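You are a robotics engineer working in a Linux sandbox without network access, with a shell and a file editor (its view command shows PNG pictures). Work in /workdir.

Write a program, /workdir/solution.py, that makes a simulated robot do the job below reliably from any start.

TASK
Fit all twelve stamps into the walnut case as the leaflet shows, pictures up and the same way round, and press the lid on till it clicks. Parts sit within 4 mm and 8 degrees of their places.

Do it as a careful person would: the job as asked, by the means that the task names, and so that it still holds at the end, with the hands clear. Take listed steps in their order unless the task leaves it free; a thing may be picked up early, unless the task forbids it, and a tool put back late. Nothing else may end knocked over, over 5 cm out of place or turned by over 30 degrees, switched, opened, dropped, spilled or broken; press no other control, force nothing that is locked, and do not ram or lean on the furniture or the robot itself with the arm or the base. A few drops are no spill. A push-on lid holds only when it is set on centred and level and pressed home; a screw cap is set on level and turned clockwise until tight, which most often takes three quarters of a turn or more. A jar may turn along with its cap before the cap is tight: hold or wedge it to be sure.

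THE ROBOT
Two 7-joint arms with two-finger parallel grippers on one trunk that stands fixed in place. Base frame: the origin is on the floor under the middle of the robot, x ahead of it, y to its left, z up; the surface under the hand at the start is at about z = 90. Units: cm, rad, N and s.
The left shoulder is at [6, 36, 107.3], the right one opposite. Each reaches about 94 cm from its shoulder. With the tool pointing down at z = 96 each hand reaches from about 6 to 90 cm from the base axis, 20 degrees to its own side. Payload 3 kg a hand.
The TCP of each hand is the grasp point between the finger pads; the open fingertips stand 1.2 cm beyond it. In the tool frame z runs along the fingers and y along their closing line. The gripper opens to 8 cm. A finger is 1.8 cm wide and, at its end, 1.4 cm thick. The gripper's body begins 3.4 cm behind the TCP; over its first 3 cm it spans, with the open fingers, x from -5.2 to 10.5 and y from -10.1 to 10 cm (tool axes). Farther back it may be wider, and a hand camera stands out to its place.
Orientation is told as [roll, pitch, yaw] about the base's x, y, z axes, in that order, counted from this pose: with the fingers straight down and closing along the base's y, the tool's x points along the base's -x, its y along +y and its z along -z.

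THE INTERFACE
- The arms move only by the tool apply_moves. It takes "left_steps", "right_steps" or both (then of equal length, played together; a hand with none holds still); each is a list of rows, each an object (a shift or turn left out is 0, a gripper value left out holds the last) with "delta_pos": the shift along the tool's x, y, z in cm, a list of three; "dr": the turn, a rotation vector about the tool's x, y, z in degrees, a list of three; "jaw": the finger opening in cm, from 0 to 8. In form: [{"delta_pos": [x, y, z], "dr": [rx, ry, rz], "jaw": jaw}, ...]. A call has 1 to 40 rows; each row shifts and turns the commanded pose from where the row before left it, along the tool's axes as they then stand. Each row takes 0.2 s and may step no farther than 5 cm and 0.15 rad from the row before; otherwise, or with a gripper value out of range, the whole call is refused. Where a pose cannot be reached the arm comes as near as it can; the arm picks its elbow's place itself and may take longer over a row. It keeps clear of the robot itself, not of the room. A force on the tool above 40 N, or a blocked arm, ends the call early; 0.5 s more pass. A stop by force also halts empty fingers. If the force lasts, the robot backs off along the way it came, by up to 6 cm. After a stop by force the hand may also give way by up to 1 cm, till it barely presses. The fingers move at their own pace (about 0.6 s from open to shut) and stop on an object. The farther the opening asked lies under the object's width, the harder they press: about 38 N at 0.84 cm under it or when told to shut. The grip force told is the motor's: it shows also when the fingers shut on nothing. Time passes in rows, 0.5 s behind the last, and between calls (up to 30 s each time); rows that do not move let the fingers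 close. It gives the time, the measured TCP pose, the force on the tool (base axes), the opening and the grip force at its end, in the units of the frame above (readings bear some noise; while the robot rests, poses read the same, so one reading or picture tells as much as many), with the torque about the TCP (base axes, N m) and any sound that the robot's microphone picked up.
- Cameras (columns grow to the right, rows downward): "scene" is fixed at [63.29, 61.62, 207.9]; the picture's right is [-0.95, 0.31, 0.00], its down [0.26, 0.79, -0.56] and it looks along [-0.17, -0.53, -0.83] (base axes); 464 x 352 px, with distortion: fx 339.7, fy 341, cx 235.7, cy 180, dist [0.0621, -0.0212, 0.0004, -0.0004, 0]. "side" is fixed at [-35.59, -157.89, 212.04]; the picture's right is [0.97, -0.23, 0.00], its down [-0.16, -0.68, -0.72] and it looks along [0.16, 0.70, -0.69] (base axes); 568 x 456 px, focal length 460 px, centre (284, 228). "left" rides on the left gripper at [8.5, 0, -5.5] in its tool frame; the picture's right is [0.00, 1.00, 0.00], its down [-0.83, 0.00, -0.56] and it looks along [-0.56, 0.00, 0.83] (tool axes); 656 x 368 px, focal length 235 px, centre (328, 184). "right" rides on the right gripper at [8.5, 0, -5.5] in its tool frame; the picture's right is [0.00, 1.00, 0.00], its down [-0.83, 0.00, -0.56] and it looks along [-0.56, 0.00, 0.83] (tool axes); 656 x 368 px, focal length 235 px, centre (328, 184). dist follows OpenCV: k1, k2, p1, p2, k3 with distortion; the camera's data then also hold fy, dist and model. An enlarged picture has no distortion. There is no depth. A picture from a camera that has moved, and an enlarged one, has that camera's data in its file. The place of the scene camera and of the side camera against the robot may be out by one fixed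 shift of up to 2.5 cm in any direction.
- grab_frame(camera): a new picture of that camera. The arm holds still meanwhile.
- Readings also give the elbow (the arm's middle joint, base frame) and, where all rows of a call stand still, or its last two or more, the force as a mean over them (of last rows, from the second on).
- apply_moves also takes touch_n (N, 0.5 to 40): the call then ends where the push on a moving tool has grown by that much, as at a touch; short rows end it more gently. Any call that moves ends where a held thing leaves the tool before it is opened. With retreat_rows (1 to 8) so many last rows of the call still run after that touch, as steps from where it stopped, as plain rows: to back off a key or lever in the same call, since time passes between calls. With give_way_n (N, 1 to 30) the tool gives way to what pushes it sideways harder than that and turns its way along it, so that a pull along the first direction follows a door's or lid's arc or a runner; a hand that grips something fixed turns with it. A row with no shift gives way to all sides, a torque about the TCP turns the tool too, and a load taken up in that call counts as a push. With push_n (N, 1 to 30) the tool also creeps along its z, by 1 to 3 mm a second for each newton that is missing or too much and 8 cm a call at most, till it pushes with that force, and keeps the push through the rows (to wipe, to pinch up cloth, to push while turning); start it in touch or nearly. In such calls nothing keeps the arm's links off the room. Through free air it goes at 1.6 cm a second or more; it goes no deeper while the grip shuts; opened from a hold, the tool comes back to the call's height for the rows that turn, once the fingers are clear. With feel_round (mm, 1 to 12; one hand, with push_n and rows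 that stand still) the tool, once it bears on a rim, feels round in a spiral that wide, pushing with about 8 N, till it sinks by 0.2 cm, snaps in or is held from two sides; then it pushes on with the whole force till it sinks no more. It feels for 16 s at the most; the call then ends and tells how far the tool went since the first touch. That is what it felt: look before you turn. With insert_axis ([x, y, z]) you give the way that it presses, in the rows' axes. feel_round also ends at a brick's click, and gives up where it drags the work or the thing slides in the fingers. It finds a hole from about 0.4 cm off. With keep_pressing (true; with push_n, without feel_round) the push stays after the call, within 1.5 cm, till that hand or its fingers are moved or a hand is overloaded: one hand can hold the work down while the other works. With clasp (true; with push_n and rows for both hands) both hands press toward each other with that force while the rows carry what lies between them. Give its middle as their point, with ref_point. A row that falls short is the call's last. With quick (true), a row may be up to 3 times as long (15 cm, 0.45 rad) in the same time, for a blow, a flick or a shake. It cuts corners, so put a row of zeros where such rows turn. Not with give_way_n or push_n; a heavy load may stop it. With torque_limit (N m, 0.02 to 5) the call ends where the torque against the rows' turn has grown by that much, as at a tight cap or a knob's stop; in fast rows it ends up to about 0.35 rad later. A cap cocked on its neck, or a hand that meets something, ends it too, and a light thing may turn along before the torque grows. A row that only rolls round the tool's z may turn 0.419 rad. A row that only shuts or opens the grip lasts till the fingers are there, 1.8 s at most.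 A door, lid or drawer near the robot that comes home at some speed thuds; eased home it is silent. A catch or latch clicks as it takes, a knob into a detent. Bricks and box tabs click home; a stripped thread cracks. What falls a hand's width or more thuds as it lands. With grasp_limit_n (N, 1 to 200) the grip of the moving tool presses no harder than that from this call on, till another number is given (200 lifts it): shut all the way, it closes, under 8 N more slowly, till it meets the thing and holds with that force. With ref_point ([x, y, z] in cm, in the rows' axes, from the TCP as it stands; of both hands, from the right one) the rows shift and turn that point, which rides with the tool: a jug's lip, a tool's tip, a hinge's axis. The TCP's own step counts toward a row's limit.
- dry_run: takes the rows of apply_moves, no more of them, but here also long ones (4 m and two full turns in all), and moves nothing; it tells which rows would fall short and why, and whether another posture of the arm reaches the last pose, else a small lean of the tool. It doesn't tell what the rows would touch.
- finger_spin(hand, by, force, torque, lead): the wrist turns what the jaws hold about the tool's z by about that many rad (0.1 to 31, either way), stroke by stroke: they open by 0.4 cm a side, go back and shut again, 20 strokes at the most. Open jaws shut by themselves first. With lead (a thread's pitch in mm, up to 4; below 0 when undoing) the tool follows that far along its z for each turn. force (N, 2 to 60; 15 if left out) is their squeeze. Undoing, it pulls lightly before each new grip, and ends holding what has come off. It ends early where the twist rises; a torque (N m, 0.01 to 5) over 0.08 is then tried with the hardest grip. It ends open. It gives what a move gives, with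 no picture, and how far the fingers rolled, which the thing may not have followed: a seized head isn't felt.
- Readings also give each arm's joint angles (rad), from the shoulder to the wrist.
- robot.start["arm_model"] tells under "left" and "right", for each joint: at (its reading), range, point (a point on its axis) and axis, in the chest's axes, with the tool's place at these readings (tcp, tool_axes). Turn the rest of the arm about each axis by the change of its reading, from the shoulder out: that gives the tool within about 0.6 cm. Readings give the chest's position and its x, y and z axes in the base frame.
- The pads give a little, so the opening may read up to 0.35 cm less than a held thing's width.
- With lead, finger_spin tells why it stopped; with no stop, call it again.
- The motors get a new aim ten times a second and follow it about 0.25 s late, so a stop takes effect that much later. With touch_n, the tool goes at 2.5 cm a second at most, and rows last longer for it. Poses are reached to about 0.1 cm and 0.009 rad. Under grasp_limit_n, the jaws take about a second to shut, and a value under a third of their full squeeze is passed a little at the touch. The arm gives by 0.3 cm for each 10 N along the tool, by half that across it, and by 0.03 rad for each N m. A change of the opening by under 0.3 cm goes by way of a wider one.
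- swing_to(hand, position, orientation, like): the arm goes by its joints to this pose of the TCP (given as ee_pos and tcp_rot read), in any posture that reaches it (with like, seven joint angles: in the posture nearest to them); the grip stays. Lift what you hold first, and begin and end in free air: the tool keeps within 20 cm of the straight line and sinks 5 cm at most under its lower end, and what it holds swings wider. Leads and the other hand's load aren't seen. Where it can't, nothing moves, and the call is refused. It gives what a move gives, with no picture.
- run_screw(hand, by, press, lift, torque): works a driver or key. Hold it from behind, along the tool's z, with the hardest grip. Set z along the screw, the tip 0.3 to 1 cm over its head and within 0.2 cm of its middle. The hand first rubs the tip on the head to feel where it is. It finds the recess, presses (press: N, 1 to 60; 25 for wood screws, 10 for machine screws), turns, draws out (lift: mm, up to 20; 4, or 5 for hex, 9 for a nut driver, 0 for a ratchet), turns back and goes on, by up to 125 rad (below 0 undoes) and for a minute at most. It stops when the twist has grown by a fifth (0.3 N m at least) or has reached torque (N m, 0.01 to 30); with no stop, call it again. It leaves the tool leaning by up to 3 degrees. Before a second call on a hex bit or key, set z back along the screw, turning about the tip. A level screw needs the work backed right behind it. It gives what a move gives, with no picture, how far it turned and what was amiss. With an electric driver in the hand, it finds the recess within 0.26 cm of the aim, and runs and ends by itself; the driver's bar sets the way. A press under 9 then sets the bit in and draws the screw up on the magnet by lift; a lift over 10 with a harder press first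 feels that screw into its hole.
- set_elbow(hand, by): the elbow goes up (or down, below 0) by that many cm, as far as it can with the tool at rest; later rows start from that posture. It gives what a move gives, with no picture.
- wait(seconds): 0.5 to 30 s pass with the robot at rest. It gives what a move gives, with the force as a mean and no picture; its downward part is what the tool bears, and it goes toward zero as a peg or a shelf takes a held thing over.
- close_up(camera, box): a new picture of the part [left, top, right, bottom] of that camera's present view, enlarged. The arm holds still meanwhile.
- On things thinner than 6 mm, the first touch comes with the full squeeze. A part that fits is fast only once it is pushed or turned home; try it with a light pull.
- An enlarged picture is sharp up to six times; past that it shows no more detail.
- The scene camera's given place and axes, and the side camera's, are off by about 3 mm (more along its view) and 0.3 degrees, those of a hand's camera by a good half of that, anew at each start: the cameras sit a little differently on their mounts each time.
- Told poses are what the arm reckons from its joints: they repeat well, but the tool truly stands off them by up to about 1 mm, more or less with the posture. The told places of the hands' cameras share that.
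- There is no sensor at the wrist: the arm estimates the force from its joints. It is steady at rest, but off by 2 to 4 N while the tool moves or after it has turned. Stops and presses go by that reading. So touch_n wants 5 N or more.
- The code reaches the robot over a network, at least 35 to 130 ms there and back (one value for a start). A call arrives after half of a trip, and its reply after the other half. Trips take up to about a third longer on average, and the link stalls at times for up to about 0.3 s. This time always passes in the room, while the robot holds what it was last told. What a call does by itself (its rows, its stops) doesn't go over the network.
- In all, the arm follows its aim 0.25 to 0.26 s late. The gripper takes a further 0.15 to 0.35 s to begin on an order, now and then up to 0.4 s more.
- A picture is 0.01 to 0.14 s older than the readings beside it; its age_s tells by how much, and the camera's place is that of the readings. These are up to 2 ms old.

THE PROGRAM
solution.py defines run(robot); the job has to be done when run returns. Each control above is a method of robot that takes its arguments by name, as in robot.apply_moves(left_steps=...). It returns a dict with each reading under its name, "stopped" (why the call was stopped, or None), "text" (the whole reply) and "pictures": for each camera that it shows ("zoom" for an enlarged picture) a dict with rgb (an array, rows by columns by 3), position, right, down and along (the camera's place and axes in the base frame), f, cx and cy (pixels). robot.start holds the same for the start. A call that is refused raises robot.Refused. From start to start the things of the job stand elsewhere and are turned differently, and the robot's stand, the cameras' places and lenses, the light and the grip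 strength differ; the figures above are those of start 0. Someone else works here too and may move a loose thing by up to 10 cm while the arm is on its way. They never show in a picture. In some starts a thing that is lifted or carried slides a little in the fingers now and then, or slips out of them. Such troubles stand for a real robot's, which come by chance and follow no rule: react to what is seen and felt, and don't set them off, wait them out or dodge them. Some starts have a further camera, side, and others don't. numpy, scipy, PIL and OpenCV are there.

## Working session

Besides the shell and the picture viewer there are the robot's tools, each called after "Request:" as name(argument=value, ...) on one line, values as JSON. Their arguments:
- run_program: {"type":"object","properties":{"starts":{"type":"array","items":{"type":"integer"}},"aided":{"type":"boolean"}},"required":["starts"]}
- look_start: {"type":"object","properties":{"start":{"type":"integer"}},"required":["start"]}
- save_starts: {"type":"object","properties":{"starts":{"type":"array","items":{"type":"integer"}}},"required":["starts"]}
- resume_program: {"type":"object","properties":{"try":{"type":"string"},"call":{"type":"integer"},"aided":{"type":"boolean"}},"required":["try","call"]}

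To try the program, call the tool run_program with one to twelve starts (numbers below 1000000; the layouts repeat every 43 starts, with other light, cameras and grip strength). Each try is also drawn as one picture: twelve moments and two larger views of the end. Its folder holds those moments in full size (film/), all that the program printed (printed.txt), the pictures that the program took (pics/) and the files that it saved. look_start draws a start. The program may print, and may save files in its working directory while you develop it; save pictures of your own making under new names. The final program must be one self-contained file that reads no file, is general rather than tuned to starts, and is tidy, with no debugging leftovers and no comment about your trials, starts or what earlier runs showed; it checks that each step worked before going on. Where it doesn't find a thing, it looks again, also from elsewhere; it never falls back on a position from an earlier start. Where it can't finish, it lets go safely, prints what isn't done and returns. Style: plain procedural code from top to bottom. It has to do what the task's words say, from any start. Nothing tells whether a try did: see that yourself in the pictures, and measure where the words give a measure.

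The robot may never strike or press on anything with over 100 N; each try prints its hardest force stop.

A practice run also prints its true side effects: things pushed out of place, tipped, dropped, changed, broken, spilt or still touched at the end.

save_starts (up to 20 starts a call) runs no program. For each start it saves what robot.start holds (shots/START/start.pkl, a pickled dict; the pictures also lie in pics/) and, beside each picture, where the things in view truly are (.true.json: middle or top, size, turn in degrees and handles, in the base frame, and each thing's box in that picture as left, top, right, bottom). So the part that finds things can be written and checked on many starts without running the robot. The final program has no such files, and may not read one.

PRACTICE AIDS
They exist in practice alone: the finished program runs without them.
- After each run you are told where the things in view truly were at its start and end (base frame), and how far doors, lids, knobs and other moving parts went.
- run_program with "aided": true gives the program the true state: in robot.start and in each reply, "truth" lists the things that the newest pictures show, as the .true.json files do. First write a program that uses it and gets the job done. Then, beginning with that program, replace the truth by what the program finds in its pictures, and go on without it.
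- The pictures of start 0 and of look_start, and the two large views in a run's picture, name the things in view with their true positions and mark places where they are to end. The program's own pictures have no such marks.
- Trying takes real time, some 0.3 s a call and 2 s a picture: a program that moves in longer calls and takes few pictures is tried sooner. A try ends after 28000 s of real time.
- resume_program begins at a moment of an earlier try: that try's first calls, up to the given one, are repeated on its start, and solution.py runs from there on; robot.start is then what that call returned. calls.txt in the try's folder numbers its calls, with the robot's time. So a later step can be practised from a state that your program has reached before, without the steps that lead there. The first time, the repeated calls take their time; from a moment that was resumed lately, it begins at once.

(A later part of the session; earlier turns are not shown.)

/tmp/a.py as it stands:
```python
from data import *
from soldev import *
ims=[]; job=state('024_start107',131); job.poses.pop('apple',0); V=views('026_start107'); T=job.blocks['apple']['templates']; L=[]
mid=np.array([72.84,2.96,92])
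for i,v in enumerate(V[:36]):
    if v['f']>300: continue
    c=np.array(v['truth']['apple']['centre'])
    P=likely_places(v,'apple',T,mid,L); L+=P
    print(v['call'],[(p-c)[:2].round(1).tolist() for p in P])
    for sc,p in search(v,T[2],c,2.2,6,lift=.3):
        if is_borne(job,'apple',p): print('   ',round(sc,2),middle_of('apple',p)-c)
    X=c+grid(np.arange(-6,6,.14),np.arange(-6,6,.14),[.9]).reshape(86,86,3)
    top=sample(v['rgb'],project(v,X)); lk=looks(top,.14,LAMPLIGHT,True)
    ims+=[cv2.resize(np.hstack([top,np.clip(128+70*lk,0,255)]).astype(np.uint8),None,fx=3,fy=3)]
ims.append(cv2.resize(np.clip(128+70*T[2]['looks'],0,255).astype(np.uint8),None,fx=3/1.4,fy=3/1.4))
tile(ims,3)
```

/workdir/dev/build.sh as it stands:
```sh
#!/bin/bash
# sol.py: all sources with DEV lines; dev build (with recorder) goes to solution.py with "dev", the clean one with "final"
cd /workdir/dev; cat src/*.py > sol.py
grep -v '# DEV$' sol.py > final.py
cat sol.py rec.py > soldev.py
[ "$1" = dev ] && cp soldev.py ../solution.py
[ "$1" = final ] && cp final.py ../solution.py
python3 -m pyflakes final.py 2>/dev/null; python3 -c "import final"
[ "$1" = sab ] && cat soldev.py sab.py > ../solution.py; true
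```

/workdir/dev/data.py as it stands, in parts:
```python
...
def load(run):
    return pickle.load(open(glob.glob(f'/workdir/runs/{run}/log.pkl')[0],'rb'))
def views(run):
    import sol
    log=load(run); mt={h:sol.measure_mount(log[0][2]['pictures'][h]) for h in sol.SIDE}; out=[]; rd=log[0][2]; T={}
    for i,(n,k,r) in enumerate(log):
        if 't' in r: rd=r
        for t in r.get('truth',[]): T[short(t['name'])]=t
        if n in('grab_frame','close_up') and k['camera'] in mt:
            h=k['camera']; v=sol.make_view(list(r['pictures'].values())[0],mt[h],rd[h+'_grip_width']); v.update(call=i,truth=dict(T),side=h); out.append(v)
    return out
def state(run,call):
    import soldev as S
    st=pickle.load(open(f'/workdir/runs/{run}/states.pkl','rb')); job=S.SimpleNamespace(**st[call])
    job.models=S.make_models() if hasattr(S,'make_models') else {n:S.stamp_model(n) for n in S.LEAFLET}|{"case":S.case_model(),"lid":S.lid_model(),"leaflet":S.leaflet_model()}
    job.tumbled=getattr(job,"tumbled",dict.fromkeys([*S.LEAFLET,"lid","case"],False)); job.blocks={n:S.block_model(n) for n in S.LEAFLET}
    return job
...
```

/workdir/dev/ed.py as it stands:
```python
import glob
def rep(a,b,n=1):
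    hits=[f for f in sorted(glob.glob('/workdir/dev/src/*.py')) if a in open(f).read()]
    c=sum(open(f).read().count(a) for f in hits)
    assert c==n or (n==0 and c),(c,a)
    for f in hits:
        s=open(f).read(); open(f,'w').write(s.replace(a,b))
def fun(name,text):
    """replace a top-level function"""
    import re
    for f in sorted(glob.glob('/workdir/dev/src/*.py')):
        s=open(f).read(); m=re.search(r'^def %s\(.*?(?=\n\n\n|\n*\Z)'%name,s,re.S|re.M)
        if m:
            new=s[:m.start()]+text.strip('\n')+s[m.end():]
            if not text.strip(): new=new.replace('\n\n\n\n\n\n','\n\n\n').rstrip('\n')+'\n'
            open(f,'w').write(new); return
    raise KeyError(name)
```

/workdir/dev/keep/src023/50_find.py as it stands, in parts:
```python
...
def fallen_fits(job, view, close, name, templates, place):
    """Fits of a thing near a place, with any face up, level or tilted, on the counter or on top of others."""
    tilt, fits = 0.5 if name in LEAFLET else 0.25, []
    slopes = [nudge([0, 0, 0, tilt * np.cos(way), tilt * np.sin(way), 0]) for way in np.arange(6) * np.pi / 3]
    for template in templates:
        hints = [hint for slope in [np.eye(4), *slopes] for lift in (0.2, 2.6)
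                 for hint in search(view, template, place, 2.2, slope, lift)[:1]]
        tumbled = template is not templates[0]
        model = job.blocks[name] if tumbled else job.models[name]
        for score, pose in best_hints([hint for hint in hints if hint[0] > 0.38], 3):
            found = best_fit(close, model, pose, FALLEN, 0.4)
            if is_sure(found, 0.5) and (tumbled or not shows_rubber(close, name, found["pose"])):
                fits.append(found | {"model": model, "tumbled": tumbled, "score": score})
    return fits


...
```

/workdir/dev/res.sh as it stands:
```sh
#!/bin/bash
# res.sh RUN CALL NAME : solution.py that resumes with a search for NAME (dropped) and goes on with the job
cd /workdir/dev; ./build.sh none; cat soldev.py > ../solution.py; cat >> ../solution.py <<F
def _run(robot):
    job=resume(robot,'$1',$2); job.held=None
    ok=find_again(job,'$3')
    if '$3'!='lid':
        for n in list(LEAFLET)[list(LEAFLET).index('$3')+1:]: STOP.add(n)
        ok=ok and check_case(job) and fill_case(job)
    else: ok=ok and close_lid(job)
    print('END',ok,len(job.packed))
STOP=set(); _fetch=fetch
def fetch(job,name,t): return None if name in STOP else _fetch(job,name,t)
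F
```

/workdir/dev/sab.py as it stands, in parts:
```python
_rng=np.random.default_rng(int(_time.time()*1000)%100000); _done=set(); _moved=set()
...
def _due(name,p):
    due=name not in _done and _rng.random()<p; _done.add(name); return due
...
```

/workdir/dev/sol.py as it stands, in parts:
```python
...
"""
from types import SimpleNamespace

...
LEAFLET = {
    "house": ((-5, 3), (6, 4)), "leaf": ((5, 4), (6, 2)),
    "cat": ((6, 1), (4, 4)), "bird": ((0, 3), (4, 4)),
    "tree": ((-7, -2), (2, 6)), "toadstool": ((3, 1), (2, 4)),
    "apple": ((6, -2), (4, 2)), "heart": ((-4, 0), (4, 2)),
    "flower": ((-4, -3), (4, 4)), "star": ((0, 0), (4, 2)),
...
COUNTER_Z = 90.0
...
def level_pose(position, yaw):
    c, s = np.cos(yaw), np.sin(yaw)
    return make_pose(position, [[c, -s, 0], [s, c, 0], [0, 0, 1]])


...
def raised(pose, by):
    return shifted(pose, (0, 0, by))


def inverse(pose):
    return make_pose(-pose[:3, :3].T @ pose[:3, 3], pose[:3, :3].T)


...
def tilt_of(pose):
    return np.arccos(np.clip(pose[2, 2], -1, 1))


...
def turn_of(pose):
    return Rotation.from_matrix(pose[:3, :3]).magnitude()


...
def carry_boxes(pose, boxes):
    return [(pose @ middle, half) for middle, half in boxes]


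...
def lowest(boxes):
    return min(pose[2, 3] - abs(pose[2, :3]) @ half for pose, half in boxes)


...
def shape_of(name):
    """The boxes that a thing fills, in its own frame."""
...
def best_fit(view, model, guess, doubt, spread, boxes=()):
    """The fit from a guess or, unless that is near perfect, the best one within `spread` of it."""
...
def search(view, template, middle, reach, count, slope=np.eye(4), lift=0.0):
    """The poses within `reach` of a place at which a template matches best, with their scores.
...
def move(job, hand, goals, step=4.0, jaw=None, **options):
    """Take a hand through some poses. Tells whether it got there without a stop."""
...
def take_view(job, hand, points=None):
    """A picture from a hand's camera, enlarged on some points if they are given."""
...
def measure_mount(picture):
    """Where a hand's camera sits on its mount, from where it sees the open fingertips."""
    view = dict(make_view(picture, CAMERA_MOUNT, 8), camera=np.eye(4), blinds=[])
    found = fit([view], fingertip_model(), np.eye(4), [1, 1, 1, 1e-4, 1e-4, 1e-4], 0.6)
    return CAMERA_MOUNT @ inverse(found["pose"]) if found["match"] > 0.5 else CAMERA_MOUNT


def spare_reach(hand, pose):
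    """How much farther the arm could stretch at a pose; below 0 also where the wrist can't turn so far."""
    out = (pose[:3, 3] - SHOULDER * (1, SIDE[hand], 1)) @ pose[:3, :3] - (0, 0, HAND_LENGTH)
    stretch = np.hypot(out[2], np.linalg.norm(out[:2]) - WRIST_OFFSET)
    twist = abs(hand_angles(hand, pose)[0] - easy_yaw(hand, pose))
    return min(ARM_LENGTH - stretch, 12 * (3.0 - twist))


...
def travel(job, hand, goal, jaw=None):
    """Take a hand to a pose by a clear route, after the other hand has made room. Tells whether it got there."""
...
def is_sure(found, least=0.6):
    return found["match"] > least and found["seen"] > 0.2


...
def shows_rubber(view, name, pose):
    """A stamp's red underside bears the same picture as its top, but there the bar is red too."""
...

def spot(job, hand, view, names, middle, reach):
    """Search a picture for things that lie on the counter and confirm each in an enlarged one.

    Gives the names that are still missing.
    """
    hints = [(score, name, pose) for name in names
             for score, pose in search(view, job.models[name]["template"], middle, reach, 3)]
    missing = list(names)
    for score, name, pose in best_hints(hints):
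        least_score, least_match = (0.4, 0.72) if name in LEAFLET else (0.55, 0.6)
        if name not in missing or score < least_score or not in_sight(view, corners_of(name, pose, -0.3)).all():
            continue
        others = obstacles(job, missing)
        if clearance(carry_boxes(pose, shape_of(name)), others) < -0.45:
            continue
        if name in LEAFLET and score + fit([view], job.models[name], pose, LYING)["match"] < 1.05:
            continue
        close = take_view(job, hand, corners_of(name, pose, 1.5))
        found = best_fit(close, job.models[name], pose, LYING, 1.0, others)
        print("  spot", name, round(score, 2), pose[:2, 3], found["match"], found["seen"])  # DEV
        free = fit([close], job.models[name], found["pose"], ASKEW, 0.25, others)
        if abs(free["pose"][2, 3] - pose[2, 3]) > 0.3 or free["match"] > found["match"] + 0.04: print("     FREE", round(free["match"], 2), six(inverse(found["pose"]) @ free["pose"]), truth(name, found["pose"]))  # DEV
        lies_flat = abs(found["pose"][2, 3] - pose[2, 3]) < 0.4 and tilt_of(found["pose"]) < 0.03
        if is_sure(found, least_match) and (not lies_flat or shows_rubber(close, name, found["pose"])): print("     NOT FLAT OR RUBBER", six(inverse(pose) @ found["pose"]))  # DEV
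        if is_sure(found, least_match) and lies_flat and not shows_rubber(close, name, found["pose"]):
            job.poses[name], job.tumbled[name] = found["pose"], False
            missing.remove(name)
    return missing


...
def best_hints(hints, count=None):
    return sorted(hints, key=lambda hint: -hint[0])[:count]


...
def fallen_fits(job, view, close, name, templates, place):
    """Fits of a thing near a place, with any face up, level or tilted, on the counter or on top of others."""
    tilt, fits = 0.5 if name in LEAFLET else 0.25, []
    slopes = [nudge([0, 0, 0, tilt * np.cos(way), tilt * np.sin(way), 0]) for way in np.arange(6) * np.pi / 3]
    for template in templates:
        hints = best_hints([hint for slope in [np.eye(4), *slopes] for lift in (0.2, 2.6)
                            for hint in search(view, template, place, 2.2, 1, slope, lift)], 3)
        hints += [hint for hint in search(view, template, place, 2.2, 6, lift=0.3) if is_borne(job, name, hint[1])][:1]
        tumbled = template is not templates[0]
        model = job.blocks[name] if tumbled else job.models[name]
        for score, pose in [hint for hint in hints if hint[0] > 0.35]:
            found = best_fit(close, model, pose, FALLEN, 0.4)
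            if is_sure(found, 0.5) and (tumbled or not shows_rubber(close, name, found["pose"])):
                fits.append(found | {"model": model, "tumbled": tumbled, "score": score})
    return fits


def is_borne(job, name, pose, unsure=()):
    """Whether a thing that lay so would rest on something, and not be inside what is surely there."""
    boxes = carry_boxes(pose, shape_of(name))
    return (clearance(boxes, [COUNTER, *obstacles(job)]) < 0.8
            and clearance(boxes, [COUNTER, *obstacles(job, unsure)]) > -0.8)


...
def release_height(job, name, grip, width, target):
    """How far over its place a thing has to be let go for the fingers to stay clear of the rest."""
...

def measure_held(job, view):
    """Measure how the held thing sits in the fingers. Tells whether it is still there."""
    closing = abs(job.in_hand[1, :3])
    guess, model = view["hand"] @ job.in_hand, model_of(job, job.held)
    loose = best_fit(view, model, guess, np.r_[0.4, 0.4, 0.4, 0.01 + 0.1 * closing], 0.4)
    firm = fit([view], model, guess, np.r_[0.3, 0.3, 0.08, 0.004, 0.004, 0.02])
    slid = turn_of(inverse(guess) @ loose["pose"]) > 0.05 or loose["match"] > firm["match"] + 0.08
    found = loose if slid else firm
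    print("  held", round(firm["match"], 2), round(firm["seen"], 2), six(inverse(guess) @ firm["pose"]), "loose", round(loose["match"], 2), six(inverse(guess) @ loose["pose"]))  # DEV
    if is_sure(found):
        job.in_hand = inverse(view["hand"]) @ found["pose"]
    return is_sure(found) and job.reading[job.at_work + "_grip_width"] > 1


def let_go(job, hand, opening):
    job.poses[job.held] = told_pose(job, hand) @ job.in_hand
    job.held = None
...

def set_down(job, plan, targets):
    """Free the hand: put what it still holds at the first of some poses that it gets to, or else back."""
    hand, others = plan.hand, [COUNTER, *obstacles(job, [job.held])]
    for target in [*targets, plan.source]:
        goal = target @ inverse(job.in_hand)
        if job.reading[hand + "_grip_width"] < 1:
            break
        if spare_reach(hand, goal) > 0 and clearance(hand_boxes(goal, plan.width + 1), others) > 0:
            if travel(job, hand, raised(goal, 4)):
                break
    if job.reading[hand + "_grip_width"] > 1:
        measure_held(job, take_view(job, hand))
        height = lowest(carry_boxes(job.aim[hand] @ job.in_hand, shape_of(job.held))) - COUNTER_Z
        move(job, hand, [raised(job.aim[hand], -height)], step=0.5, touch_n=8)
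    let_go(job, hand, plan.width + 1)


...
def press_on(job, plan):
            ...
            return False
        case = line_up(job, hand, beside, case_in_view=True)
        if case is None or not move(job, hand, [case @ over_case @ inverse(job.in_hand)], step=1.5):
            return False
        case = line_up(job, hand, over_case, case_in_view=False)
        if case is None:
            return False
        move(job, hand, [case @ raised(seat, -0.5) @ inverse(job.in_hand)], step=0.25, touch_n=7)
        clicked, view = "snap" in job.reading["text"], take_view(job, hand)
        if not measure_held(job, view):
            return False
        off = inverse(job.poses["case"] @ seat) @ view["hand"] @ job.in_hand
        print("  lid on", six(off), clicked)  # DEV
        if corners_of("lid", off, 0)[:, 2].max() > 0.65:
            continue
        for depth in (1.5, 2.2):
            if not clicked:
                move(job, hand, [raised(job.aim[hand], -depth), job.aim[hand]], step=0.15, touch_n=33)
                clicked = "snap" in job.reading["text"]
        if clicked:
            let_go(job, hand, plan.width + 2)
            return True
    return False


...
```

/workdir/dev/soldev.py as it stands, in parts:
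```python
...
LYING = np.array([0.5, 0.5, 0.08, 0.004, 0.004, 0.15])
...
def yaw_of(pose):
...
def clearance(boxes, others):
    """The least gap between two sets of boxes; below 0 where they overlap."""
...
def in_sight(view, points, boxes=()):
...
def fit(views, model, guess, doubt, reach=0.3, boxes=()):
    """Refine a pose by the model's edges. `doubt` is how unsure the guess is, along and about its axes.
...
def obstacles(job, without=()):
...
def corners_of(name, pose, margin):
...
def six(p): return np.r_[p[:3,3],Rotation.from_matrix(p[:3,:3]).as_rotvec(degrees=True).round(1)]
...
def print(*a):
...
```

View /tmp/m.png

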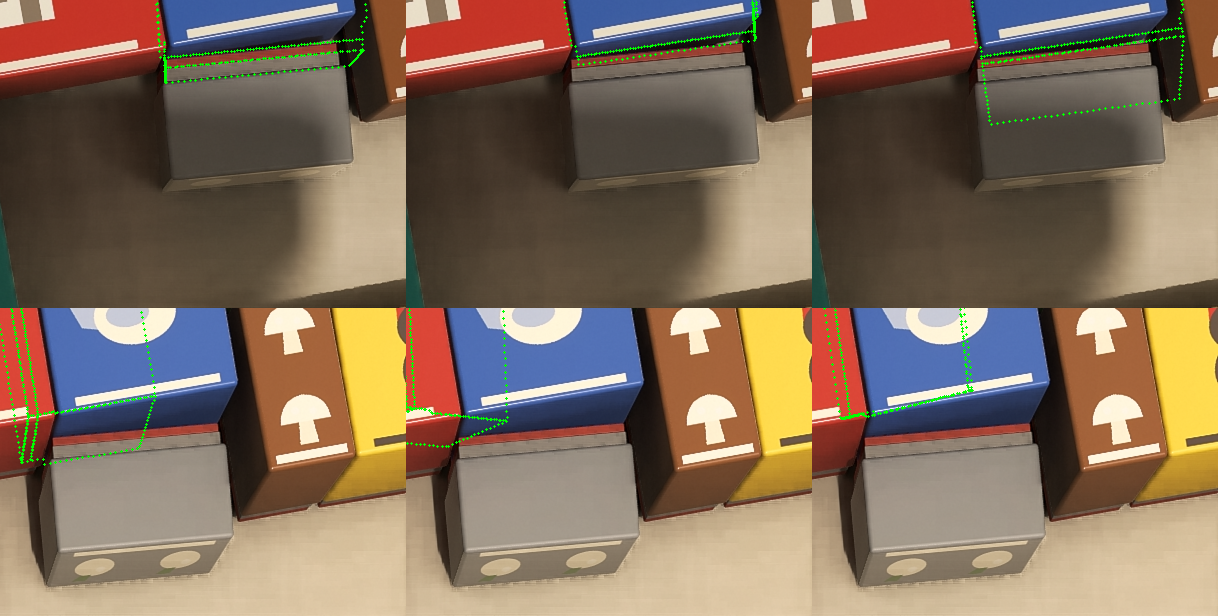

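```bash
cd /workdir/dev; python3 - <<'E'
s=open('/workdir/dev/data.py').read()
s=s.replace("mt={h:sol.measure_mount(log[0][2]['pictures'][h]) for h in sol.SIDE}; out=[]","mt=next(iter(pickle.load(open(f'/workdir/runs/{run}/states.pkl','rb')).values()))['mount']; out=[]")
open('/workdir/dev/data.py','w').write(s)
E
rm /tmp/m.png; ./p /tmp/a.py
```

```text
2 [[-1.9, 6.4], [3.7, 1.1], [2.4, 7.3], [1.9, -0.8]]
    0.3 [-0.14 -0.14 -0.36]
    0.28 [-0.42  2.1  -0.36]
13 [[-1.9, 6.2], [3.8, 0.7], [-8.9, 14.8], [1.3, 1.3]]
    0.3 [-0.14 -0.28 -0.36]
    0.27 [ 0.   -1.12 -0.36]
24 [[-1.5, -6.9], [-8.9, 14.7], [-4.6, 5.3], [-1.9, 6.4]]
    0.35 [-0.14 -0.14 -0.36]
35 [[-4.7, 5.7], [2.1, -3.6], [4.0, 1.4], [-2.1, 6.3]]
    0.37 [-0.14 -0.14 -0.36]
    0.29 [ 0.   -0.84 -0.36]
```

View /tmp/m.png

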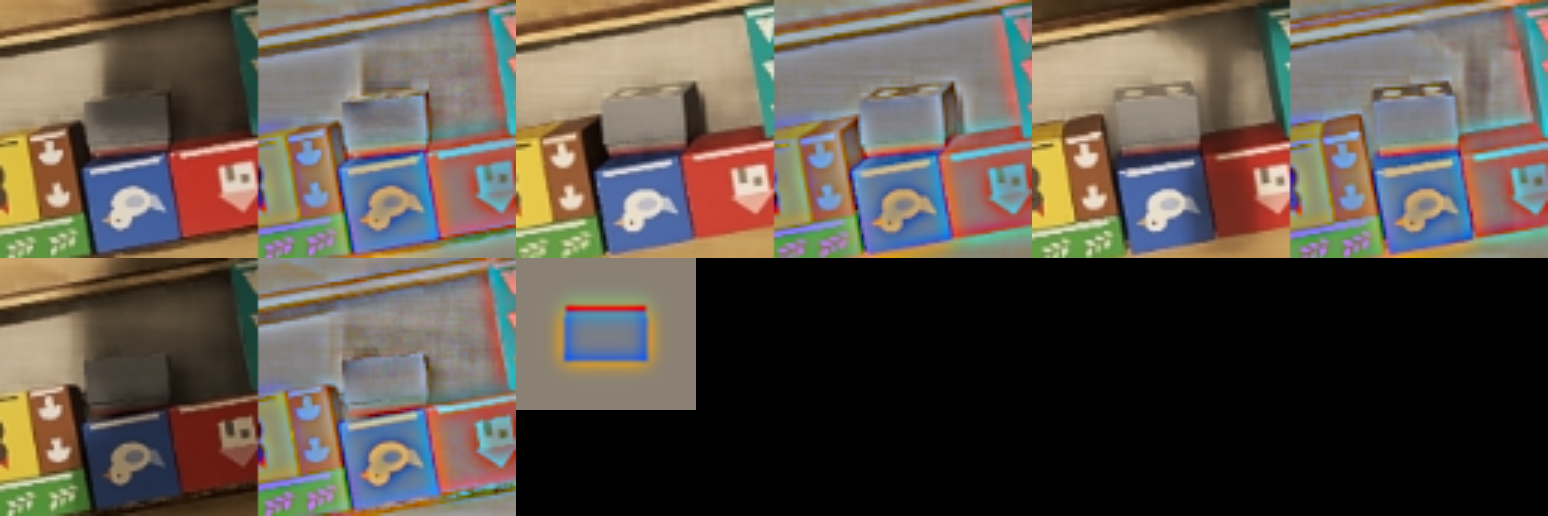

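```bash
cd /workdir/dev; cat > /tmp/e.py <<'E'
from ed import *
rep('''        hints = best_hints([hint for slope in [np.eye(4), *slopes] for lift in (0.2, 2.6)
                            for hint in search(view, template, place, 2.2, 1, slope, lift)], 3)
        hints += [hint for hint in search(view, template, place, 2.2, 6, lift=0.3) if is_borne(job, name, hint[1])][:1]
''','''        hints = [hint for slope in [np.eye(4), *slopes] for lift in (0.2, 2.6)
                 for hint in search(view, template, place, 2.2, 1, slope, lift) if hint[0] > 0.38]
        resting = [hint for hint in search(view, template, place, 2.6, 8, lift=0.3) if is_borne(job, name, hint[1])]
''')
rep('for score, pose in [hint for hint in hints if hint[0] > 0.35]:','for score, pose in best_hints(hints, 3) + resting[:1]:')
E
./p /tmp/e.py; ./res.sh 024_start107 131 apple
```

```text
(no output)
```

Request:
resume_program(try="024_start107", call=131, aided=true)

```text
start 107: the program ran to its end; ended at 439 s after 155 calls; force stops 0; side effects: none; picture: runs/027_start107/film.png
truly, at the start (base frame, cm): walnut stamp case middle [75.9, -2.1, 91.0], turned -80.0 degrees; house stamp middle [65.2, -20.3, 91.3], turned 100.0 degrees; bird stamp middle [62.4, 6.8, 91.3], turned -82.0 degrees; leaf stamp middle [61.1, -3.3, 91.3], turned -37.0 degrees; toadstool stamp middle [73.9, -17.0, 91.3], turned -120.0 degrees; cat stamp middle [77.8, 14.3, 91.3], turned -89.0 degrees; tree stamp middle [62.5, -12.1, 91.3], turned 179.0 degrees; heart stamp middle [87.9, -32.4, 91.3], turned 165.0 degrees; star stamp middle [64.2, -29.1, 91.3], turned 116.0 degrees; flower stamp middle [77.5, -22.8, 91.3], turned -164.0 degrees; cup stamp middle [91.6, 23.4, 91.3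], turned 50.0 degrees; apple stamp middle [63.1, 18.4, 91.3], turned 52.0 degrees; cloud stamp middle [66.9, 13.2, 91.3], turned -164.0 degrees; stamp case lid middle [74.9, -53.5, 92.2], turned -14.0 degrees
truly, at the end (base frame, cm): walnut stamp case middle [76.0, -2.2, 91.0], turned -80.0 degrees; house stamp middle [78.1, 3.4, 91.9], turned -80.0 degrees; bird stamp middle [79.0, -1.5, 91.9], turned -80.0 degrees; leaf stamp middle [80.9, -6.5, 91.9], turned -80.0 degrees; toadstool stamp middle [77.7, -5.0, 91.9], turned -79.0 degrees; cat stamp middle [78.2, -7.9, 91.9], turned -80.0 degrees; tree stamp middle [72.8, 4.4, 91.9], turned -80.0 degrees; heart stamp middle [87.9, -32.4, 91.3], turned 165.0 degrees; star stamp middle [64.2, -29.1, 91.3], turned 116.0 degrees; flower stamp middle [77.5, -22.8, 91.3], turned -164.0 degrees; cup stamp middle [91.6, 23.4, 91.3], turned 50.0 degrees; apple stamp middle [75.2, -8.4, 91.9], turned -79.0 degrees; cloud stamp middle [66.9, 13.2, 91.3], turned -164.0 degrees; stamp case lid middle [74.9, -53.5, 92.2], turned -14.0 degrees; leaflet middle [98.9, -6.4, 103.3], turned -79.0 degrees
truly, parts that move: left stock cupboard door turns from 0 (shut) to 108 (open) degrees: 0 at the start, 0 to 0 on the way, 0 at the end
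real 257 cpu 102 packed 7 155 END False 7
```

```bash
cd /workdir/dev; ./d 027_start107 | grep -v "lead apple P" | head -50 | cut -c1-150
```

```text
 2 track cloud .98 .99 [-.17 -.14 -.02] 
 13 track cloud 1.0 .99 [0 0 -.01] 
 19 lead apple B .29 .93 -.07 90 err [-.16 -.17 -.24] true tilt 90
 22 FALLEN apple True .93 [74.15 -2.08 91.35] 90 err [-.16 -.17 -.24] true tilt 90
 24 case .93 .74 [-.02 -.02 .01 0 .1 0]
 24 toadstool .93 [.13 .13 .6] (.16, .16) free .93 [.02 -.4 -.3]
 24 SLIDE right [-3. 1. .] 1.96
 26 STOP stopped in row 11 (right hand): the force on the tool changed by as much as was asked; the commanded pose now lies on the row's line, as far 
 26 MISS [-.03 -.03 -.78 -.2 .3 -.1] ["stopped in row 11 (right hand): the force on the tool changed by as much as was asked; the commanded pose now l
 28 MISS [-.01 .02 .45 .1 -.3 0] []
 47 lead apple B .5 .74 -1.85 155 err [4.41 2.94 -.98] true tilt 90
 57 lead apple B .4 .64 -1.94 176 err [4.58 -4.21 .32] true tilt 90
 57 lead apple B .38 .69 -.99 116 err [.27 -.16 -.57] true tilt 90
 59 lead apple B .41 .68 -2.0 152 err [4.09 3.67 -.58] true tilt 90
 59 lead apple B .49 .63 -.35 97 err [-.13 -.07 -.28] true tilt 90
 59 lead apple B .47 .88 -.05 91 err [-.2 -.12 -.21] true tilt 90
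 59 lead apple B .46 .91 -.06 91 err [-.2 -.11 -.21] true tilt 90
 59 lead apple B .46 .9 -.06 91 err [-.2 -.11 -.22] true tilt 90
 59 FALLEN apple True .9 [71.41 -1.24 91.37] 91 err [-.2 -.11 -.22] true tilt 90
 59 ASIDE 22
 59 apple right cost 6.4 w 3.9 open 4.9 yaw/lean [210 68.] at [62.63 .34]
 61 track apple .94 .86 [.13 .05 -.1] (97, 'err [-.08 -.09 -.18] true tilt 90')
 63 grip 3.85 3.92
 65 held .88 .84 [-.01 -.02 -.06 .6 0 .1] loose .96 [-.01 .07 -.07 -1.8 0 -.1]
 66 STOP stopped in row 10 (right hand): the force on the tool changed by as much as was asked; the commanded pose now lies on the row's line, as far 
 66 MISS [-.02 -.05 -.45 .1 .3 .2] ["stopped in row 10 (right hand): the force on the tool changed by as much as was asked; the commanded pose now lie
 87 lead apple B .49 .65 -2.0 151 err [4.57 2.91 -.81] true tilt 90
 87 lead apple B .48 .65 -2.0 151 err [4.57 2.91 -.81] true tilt 90
 97 lead apple B .39 .61 -2.0 144 err [3.95 3.45 .07] true tilt 90
 97 lead apple B .52 .78 -.21 95 err [-.06 -.09 -.27] true tilt 90
 97 lead apple B .5 .77 -.19 95 err [-.07 -.09 -.25] true tilt 90
 97 lead apple B .5 .79 -.23 96 err [-.05 -.09 -.28] true tilt 90
 97 FALLEN apple True .78 [71.35 -1.4 91.22] 95 err [-.06 -.09 -.27] true tilt 90
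 97 ASIDE 22
 97 apple left cost 5.4 w 3.9 open 5.5 yaw/lean [-150 68.] at [62.63 .34]
 99 MISS [.2 -.08 -.19 .1 .2 .2] []
100 track apple .9 .86 [.16 .15 .03] (97, 'err [.1 .05 -.2] true tilt 90')
102 grip 3.85 3.92
104 held .86 .85 [-.01 -.01 .02 .6 0 .2] loose .89 [-.01 -.06 .06 1.4 -.2 0]
105 MISS [-.05 .04 -.4 .1 -.1 .2] []
107 MISS [.03 -.01 .4 0 .1 0] []
118 lead apple B .58 .78 .07 91 err [.08 .05 -.07] true tilt 90
118 lead apple B .57 .78 .07 91 err [.08 .04 -.07] true tilt 90
118 lead apple B .54 .86 -.33 101 err [.24 .1 -.19] true tilt 90
118 lead apple B .5 .77 .07 91 err [.08 .04 -.08] true tilt 90
118 FALLEN apple True .86 [71.57 -1.31 91.16] 101 err [.24 .1 -.19] true tilt 90
118 ASIDE 22
118 apple right cost 7.2 w 3.9 open 4.5 yaw/lean [-90 48.] at [62.63 .34]
121 track apple .8 .8 [-.32 -.18 .11] (97, 'err [-.07 -.05 -.16] true tilt 90')
123 grip 3.82 3.92
```

```bash
cd /workdir/dev; ./d 027_start107 | awk '$1>=123' | grep -v "lead apple P" | head -12 | cut -c1-150; cat > /tmp/e.py <<'E'
from ed import *
fun('set_down','''def set_down(job, plan, targets):
    """Free the hand: put what it still holds at the first of some poses that it gets to, or else back."""
    hand, grip, height = plan.hand, inverse(job.in_hand), None
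    for target in [*targets, plan.source]:
        if not is_holding(job):
            break
        height = release_height(job, job.held, grip, plan.width, target)
        if height and spare_reach(hand, target @ grip) > 0 and travel(job, hand, raised(target @ grip, 4)):
            break
    if is_holding(job):
        measure_held(job, take_view(job, hand))
        drop = lowest(carry_boxes(job.aim[hand] @ job.in_hand, shape_of(job.held))) - COUNTER_Z - (height or 0)
        move(job, hand, [raised(job.aim[hand], -drop)], step=0.5, touch_n=8)
    let_go(job, hand, plan.width + 0.8)
''')
rep('''def measure_held(job, view):''','''def is_holding(job):
    return job.reading[job.at_work + "_grip_width"] > 1


def measure_held(job, view):''')
rep('return is_sure(found) and job.reading[job.at_work + "_grip_width"] > 1','return is_sure(found) and is_holding(job)')
E
./p /tmp/e.py; ./res.sh 024_start69 429 lid; sed -n 425,431p ../runs/024_start69/calls.txt
```

```text
123 grip 3.82 3.92
125 held .96 .83 [-.02 -.02 -.2 .1 0 -.1] loose .96 [-.02 -.02 -.22 .1 .2 -.1]
136 lead apple B .51 .65 -1.54 56 err [-.09 .1 -.39] true tilt 0
139 FALLEN apple False .99 [62.54 -.79 92.41] 3 err [-.07 -.02 -.19] true tilt 0
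139 apple right cost 2.1 w 1.9 open 3.5 yaw/lean [-80 20.] at [75.17 -8.51]
141 track apple 1.0 .99 [-.05 .06 .19] (1, 'err [-.13 -.04 0] true tilt 0')
143 grip 1.85 1.92
143 way [-9. -9.] [9. .23] [-.12 -.07] [-.12 .24]
145 held .99 .81 [.04 .01 -.07 0 .1 .6] loose .99 [.03 .01 -.06 -.3 .5 .5]
145 case .91 .54 [.03 .08 .04 .1 -.1 0]
145 miss [.18 -.13 .94 -.1 .2 .3]
147 held .98 .81 [.01 0 -.02 0 0 0] loose .98 [0 0 0 -.3 .3 0]
425 728.9 s apply_moves
426 730.1 s apply_moves
427 731.3 s apply_moves
428 732.7 s apply_moves
429 733.9 s apply_moves
430 735.9 s apply_moves
431 736.0 s grab_frame
```

Request:
resume_program(try="024_start69", call=429, aided=true)

```text
start 69: the program ran to its end; ended at 775 s after 32 calls; force stops 0; side effects: none; picture: runs/028_start69/film.png
truly, at the start (base frame, cm): walnut stamp case middle [75.0, -20.1, 91.0], turned -72.0 degrees; house stamp middle [92.7, -44.8, 91.3], turned 124.0 degrees; bird stamp middle [84.8, -39.0, 91.3], turned -81.0 degrees; leaf stamp middle [75.0, -2.9, 91.3], turned 112.0 degrees; toadstool stamp middle [84.0, -5.9, 91.3], turned 78.0 degrees; cat stamp middle [78.7, 8.1, 91.3], turned 24.0 degrees; tree stamp middle [77.5, -40.2, 91.3], turned 154.0 degrees; heart stamp middle [70.1, -42.1, 91.3], turned 30.0 degrees; star stamp middle [62.3, -31.3, 91.3], turned -126.0 degrees; flower stamp middle [68.1, -2.2, 91.3], turned 42.0 degrees; cup stamp middle [62.0, -16.4, 91.3], turned 66.0 degrees; apple stamp middle [62.3, -4.1, 91.3], turned 97.0 degrees; cloud stamp middle [83.1, 0.3, 91.3], turned -45.0 degrees; stamp case lid middle [70.2, -56.6, 92.2], turned -174.0 degrees
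truly, at the end (base frame, cm): walnut stamp case middle [75.2, -19.9, 91.0], turned -71.0 degrees; house stamp middle [76.5, -14.2, 91.9], turned -71.0 degrees; bird stamp middle [78.0, -18.8, 91.9], turned -72.0 degrees; leaf stamp middle [80.6, -23.5, 91.9], turned -72.0 degrees; toadstool stamp middle [77.2, -22.5, 91.9], turned -72.0 degrees; cat stamp middle [78.2, -25.3, 91.9], turned -72.0 degrees; tree stamp middle [71.0, -13.9, 91.9], turned -71.0 degrees; heart stamp middle [74.0, -16.1, 91.9], turned -72.0 degrees; star stamp middle [75.3, -19.8, 91.9], turned -72.0 degrees; flower stamp middle [71.1, -17.0, 91.9], turned -71.0 degrees; cup stamp middle [72.7, -21.7, 91.9], turned -71.0 degrees; apple stamp middle [75.4, -26.2, 91.9], turned -72.0 degrees; cloud stamp middle [73.3, -26.9, 91.9], turned -72.0 degrees; stamp case lid middle [75.2, -19.9, 93.6], turned -71.0 degrees; leaflet middle [98.2, -13.3, 103.3], turned -91.0 degrees
truly, parts that move: left stock cupboard door turns from 0 (shut) to 108 (open) degrees: 0 at the start, 0 to 0 on the way, 0 at the end
real 39 cpu 12 packed 12  32 END True 12
```

```bash
cd /workdir/dev; ./d 028_start69 | head -50 | cut -c1-150
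```

```text
 3 spot lid .71 [70.84 -2.7] .0 .99
 9 lead lid P .78 .97 -.03 15 err [.02 .02 .02] true tilt 15
 9 lead lid P .78 .97 -.03 15 err [.02 .02 .02] true tilt 15
 9 lead lid P .75 .97 -.03 15 err [.02 .02 .02] true tilt 15
 9 FALLEN lid False .97 [77.74 -17.35 94.86] 15 err [.02 .02 .02] true tilt 15
 9 lid right cost 1.0 w 2.2 open 3.8 yaw/lean [198. 10.] at [75.14 -19.93]
 11 track lid .98 .85 [-.07 .03 -.05] (15, 'err [-.05 .06 -.03] true tilt 15')
 13 grip 2.11 2.2
 15 held .99 .75 [0 .13 -.02 -.1 -.1 0] loose .99 [0 .13 -.02 -.1 -.1 0]
 15 case .94 .28 [-.01 -.01 -.02 .2 0 0]
 15 miss [-.05 -.02 1.04 -.2 -.1 -.1]
 17 held .98 .75 [0 0 0 0 0 .] loose .98 [0 0 0 0 0 .]
 17 case .96 .27 [.01 -.01 -.02 .2 0 0]
 17 miss [-.07 .02 .04 -.2 -.1 0]
 19 held .98 .75 [0 0 0 0 0 -.] loose .98 [0 0 0 0 0 -.]
 19 case .97 .26 [-.01 -.01 0 .2 0 0]
 19 miss [.03 -.04 0 -.3 -.1 -.1]
 21 held .98 .75 [0 0 0 0 0 .] loose .98 [0 0 0 0 0 .]
 21 miss [-.04 .08 -.06 -.2 -.1 .4]
 23 held .98 .75 [0 0 0 0 0 -.] loose .98 [0 0 0 0 0 -.]
 23 miss [.07 .02 .01 -.3 -.1 -.1]
 25 held .98 .75 [0 0 0 0 0 -.] loose .98 [0 0 0 0 0 -.]
 25 miss [-.04 -.06 .05 -.3 -.1 -.1]
 27 held .98 .75 [0 0 0 0 0 .] loose .98 [0 0 0 0 0 .]
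 27 miss [.05 .03 .02 -.3 -.1 -.1]
 28 STOP stopped in row 12 (right hand): the force on the tool changed by as much as was asked; the commanded pose now lies on the row's line, as far 
 28 MISS [.14 .02 -.78 -.1 -.2 .1] ["stopped in row 12 (right hand): the force on the tool changed by as much as was asked; the commanded pose now lie
 29 held .98 .75 [0 .01 0 .2 0 0] loose .98 [0 .01 0 .3 0 0]
 29 lid on [.01 -.01 .22 0 0 -.1] False
 30 SOUND ['heard: snap']
 32 END True 12
```

```bash
cd /workdir/dev; cat > /tmp/a.py <<'E'
from data import *
from soldev import *
for run,name,a,b in (('027_start107','apple',126,139),('023_start21','lid',232,243)):
  for v in views(run):
    if a<v['call']<b and v['f']<300:
        job=state(run,v['call']); t=v['truth'][name]; c=np.array(t['centre']); print(v['call'],t['centre'],t['yaw'],v['camera'][:3,3])
        for sc,p in search(v,job.models[name]['template'],c,16,3): print('  ',round(sc,2),p[:2,3],np.degrees(yaw_of(p)).round(),round(fit([v],job.models[name],p,LYING)['match'],2),in_sight(v,corners_of(name,p,-.3)),round(clearance(carry_boxes(p,shape_of(name)),obstacles(job,[name])),2))
E
./p /tmp/a.py; ./d 023_start21 | awk '$1>=230 && $1<244' | cut -c1-120
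```

```text
130 [62.6, -0.7, 91.3] -2.0 [ 62.6   -2.54 117.65]
   0.59 [66.78 12.94] -166.0 0.68 [ True  True  True  True] -1.88
   0.53 [73.82  4.58] 16.0 0.43 [ True  True  True  True] -2.11
   0.52 [62.6 -0.7] -180.0 0.57 [ True  True  True  True] 4.89
235 [83.0, -56.2, 92.2] -21.0 [ 73.03 -61.17 103.93]
   0.71 [ 82.78 -56.64] -20.0 0.98 [ True  True  True False] 23.08
   0.66 [ 88.06 -58.62] -20.0 0.05 [False False  True False] 23.14
   0.66 [ 90.04 -59.5 ] -15.0 0.08 [False  True  True False] 23.86
237 [84.2, -56.7, 92.2] -21.0 [ 72.54 -53.28 118.09]
   0.78 [ 83.98 -56.7 ] -22.0 0.96 [False  True  True False] 22.66
   0.73 [ 89.92 -58.9 ] -20.0 0.11 [False  True  True False] 22.77
   0.73 [ 89.26 -58.68] -20.0 0.06 [False  True  True False] 22.79
233 case .9 .8 [-.02 .01 .02 .1 0 0]
233 cat .8 [.06 .15 .1] (.08, .16) free .79 [-.03 1.3 1.]
233 apple .78 [.03 .22 .2] (.08, .24) free .78 [.2 .2 3.2]
233 heart .77 [-.14 .13 -.1] (-.16, .16) free .77 [.18 -.4 -1.1]
233 cloud .95 [-.18 .15 0] (-.08, .08) free .96 [.3 -2.1 4.4]
233 walls [0 .]
233 lid right cost 2.3 w 2.2 open 3.8 yaw/lean [190 10.] at [75.93 -1.95]
235 track lid .1 .79 [-.41 .37 .06] 
242 lead lid P .78 .98 -.05 0 err [-.08 -.1 -.05] true tilt 0
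242 lead lid P .76 .62 -.12 2 err [-.07 -.1 .08] true tilt 0
242 lead lid P .76 .61 -.36 4 err [-.09 -.12 .32] true tilt 0
243 lead lid P .75 .6 -.35 4 err [-.08 -.12 .32] true tilt 0
243 lead lid P .74 .6 -.36 4 err [-.08 -.12 .32] true tilt 0
243 FALLEN lid False .98 [84.12 -56.8 92.3] 0 err [-.08 -.1 -.05] true tilt 0
243 lid right cost 3.1 w 2.2 open 3.8 yaw/lean [130 10.] at [75.93 -1.95]
```

```bash
cd /workdir/dev; cat > /tmp/e.py <<'E'
from ed import *
fun('spot','''def spot(job, hand, view, names, middle, reach):
    """Search a picture for things that lie on the counter and confirm each in an enlarged one.

    Gives the names that are still missing.
    """
    hints = [(score, name, pose) for name in names
             for score, pose in search(view, job.models[name]["template"], middle, reach, 3)]
    missing = list(names)
    for score, name, pose in best_hints(hints):
        least_score, least_match = (0.4, 0.72) if name in LEAFLET else (0.55, 0.6)
        if name not in missing or score < least_score or not in_sight(view, corners_of(name, pose, -0.3)).all():
            continue
        model, others, ways_round = job.models[name], obstacles(job, missing), [pose, pose @ level_pose(0, np.pi)]
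        if clearance(carry_boxes(pose, shape_of(name)), others) < -0.45:
            continue
        if name in LEAFLET and score + max(fit([view], model, way, LYING)["match"] for way in ways_round) < 1.05:
            continue
        close = take_view(job, hand, corners_of(name, pose, 1.5))
        found = max((best_fit(close, model, way, LYING, 1.0, others) for way in ways_round), key=itemgetter("match"))
        print("  spot", name, round(score, 2), pose[:2, 3], found["match"], found["seen"], "FLIPPED" * int(turn_of(inverse(pose) @ found["pose"]) > 2))  # DEV
        lies_flat = abs(found["pose"][2, 3] - pose[2, 3]) < 0.4 and tilt_of(found["pose"]) < 0.03
        if is_sure(found, least_match) and (not lies_flat or shows_rubber(close, name, found["pose"])): print("     NOT FLAT OR RUBBER", six(inverse(pose) @ found["pose"]))  # DEV
        if is_sure(found, least_match) and lies_flat and not shows_rubber(close, name, found["pose"]):
            job.poses[name], job.tumbled[name] = found["pose"], False
            missing.remove(name)
    return missing
''')
rep('from types import SimpleNamespace','from operator import itemgetter\nfrom types import SimpleNamespace')
rep('''        clicked, view = "snap" in job.reading["text"], take_view(job, hand)
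        if not measure_held(job, view):
            return False
        off = inverse(job.poses["case"] @ seat) @ view["hand"] @ job.in_hand
        print("  lid on", six(off), clicked)  # DEV
        if corners_of("lid", off, 0)[:, 2].max() > 0.65:
            continue
        for depth in (1.5, 2.2):
            if not clicked:
''','''        clicked, view = "snap" in job.reading["text"], take_view(job, hand)
        if not (measure_held(job, view) or clicked):
            return False
        off = inverse(job.poses["case"] @ seat) @ view["hand"] @ job.in_hand
        print("  lid on", six(off), clicked)  # DEV
        for depth in (1.5, 2.2):
            if not clicked and corners_of("lid", off, 0)[:, 2].max() < 0.65:
''')
E
./p /tmp/e.py; grep -n "yaws" src/20_models.py
```

```text
59:def make_template(shapes, half, face_z, origin, yaws=(-np.pi, np.pi), by_stripes=False):
60:    """What a search looks for: a face at its height over the counter, turned between two yaws.
68:            "yaws": np.arange(*yaws, 0.5 / np.linalg.norm(half))}
```

```bash
cd /workdir/dev; cat > /tmp/e.py <<'E'
from ed import *
rep('''        model, others, ways_round = job.models[name], obstacles(job, missing), [pose, pose @ level_pose(0, np.pi)]
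''','''        model, others = job.models[name], obstacles(job, missing)
        ways_round = [pose, pose @ level_pose(0, np.pi)] if name in LEAFLET else [pose]
''')
E
./p /tmp/e.py; sed -i "s/^MODES=.*/MODES=['case','case','case','slot','slot','stamp']; PCASE=.0; PDROP=lambda n: .2 if n<5 else .5/" sab.py; cat >> sab.py <<'E'
_check=check_case
def check_case(job):
    if _due('case0',.5): job.poses['case']=job.poses['case']@level_pose((*_rng.uniform(-7,7,2),0),_rng.uniform(-.2,.2)); print('DROP: empty case belief moved')
    return _check(job)
E
./build.sh sab
```

```text
(no output)
```

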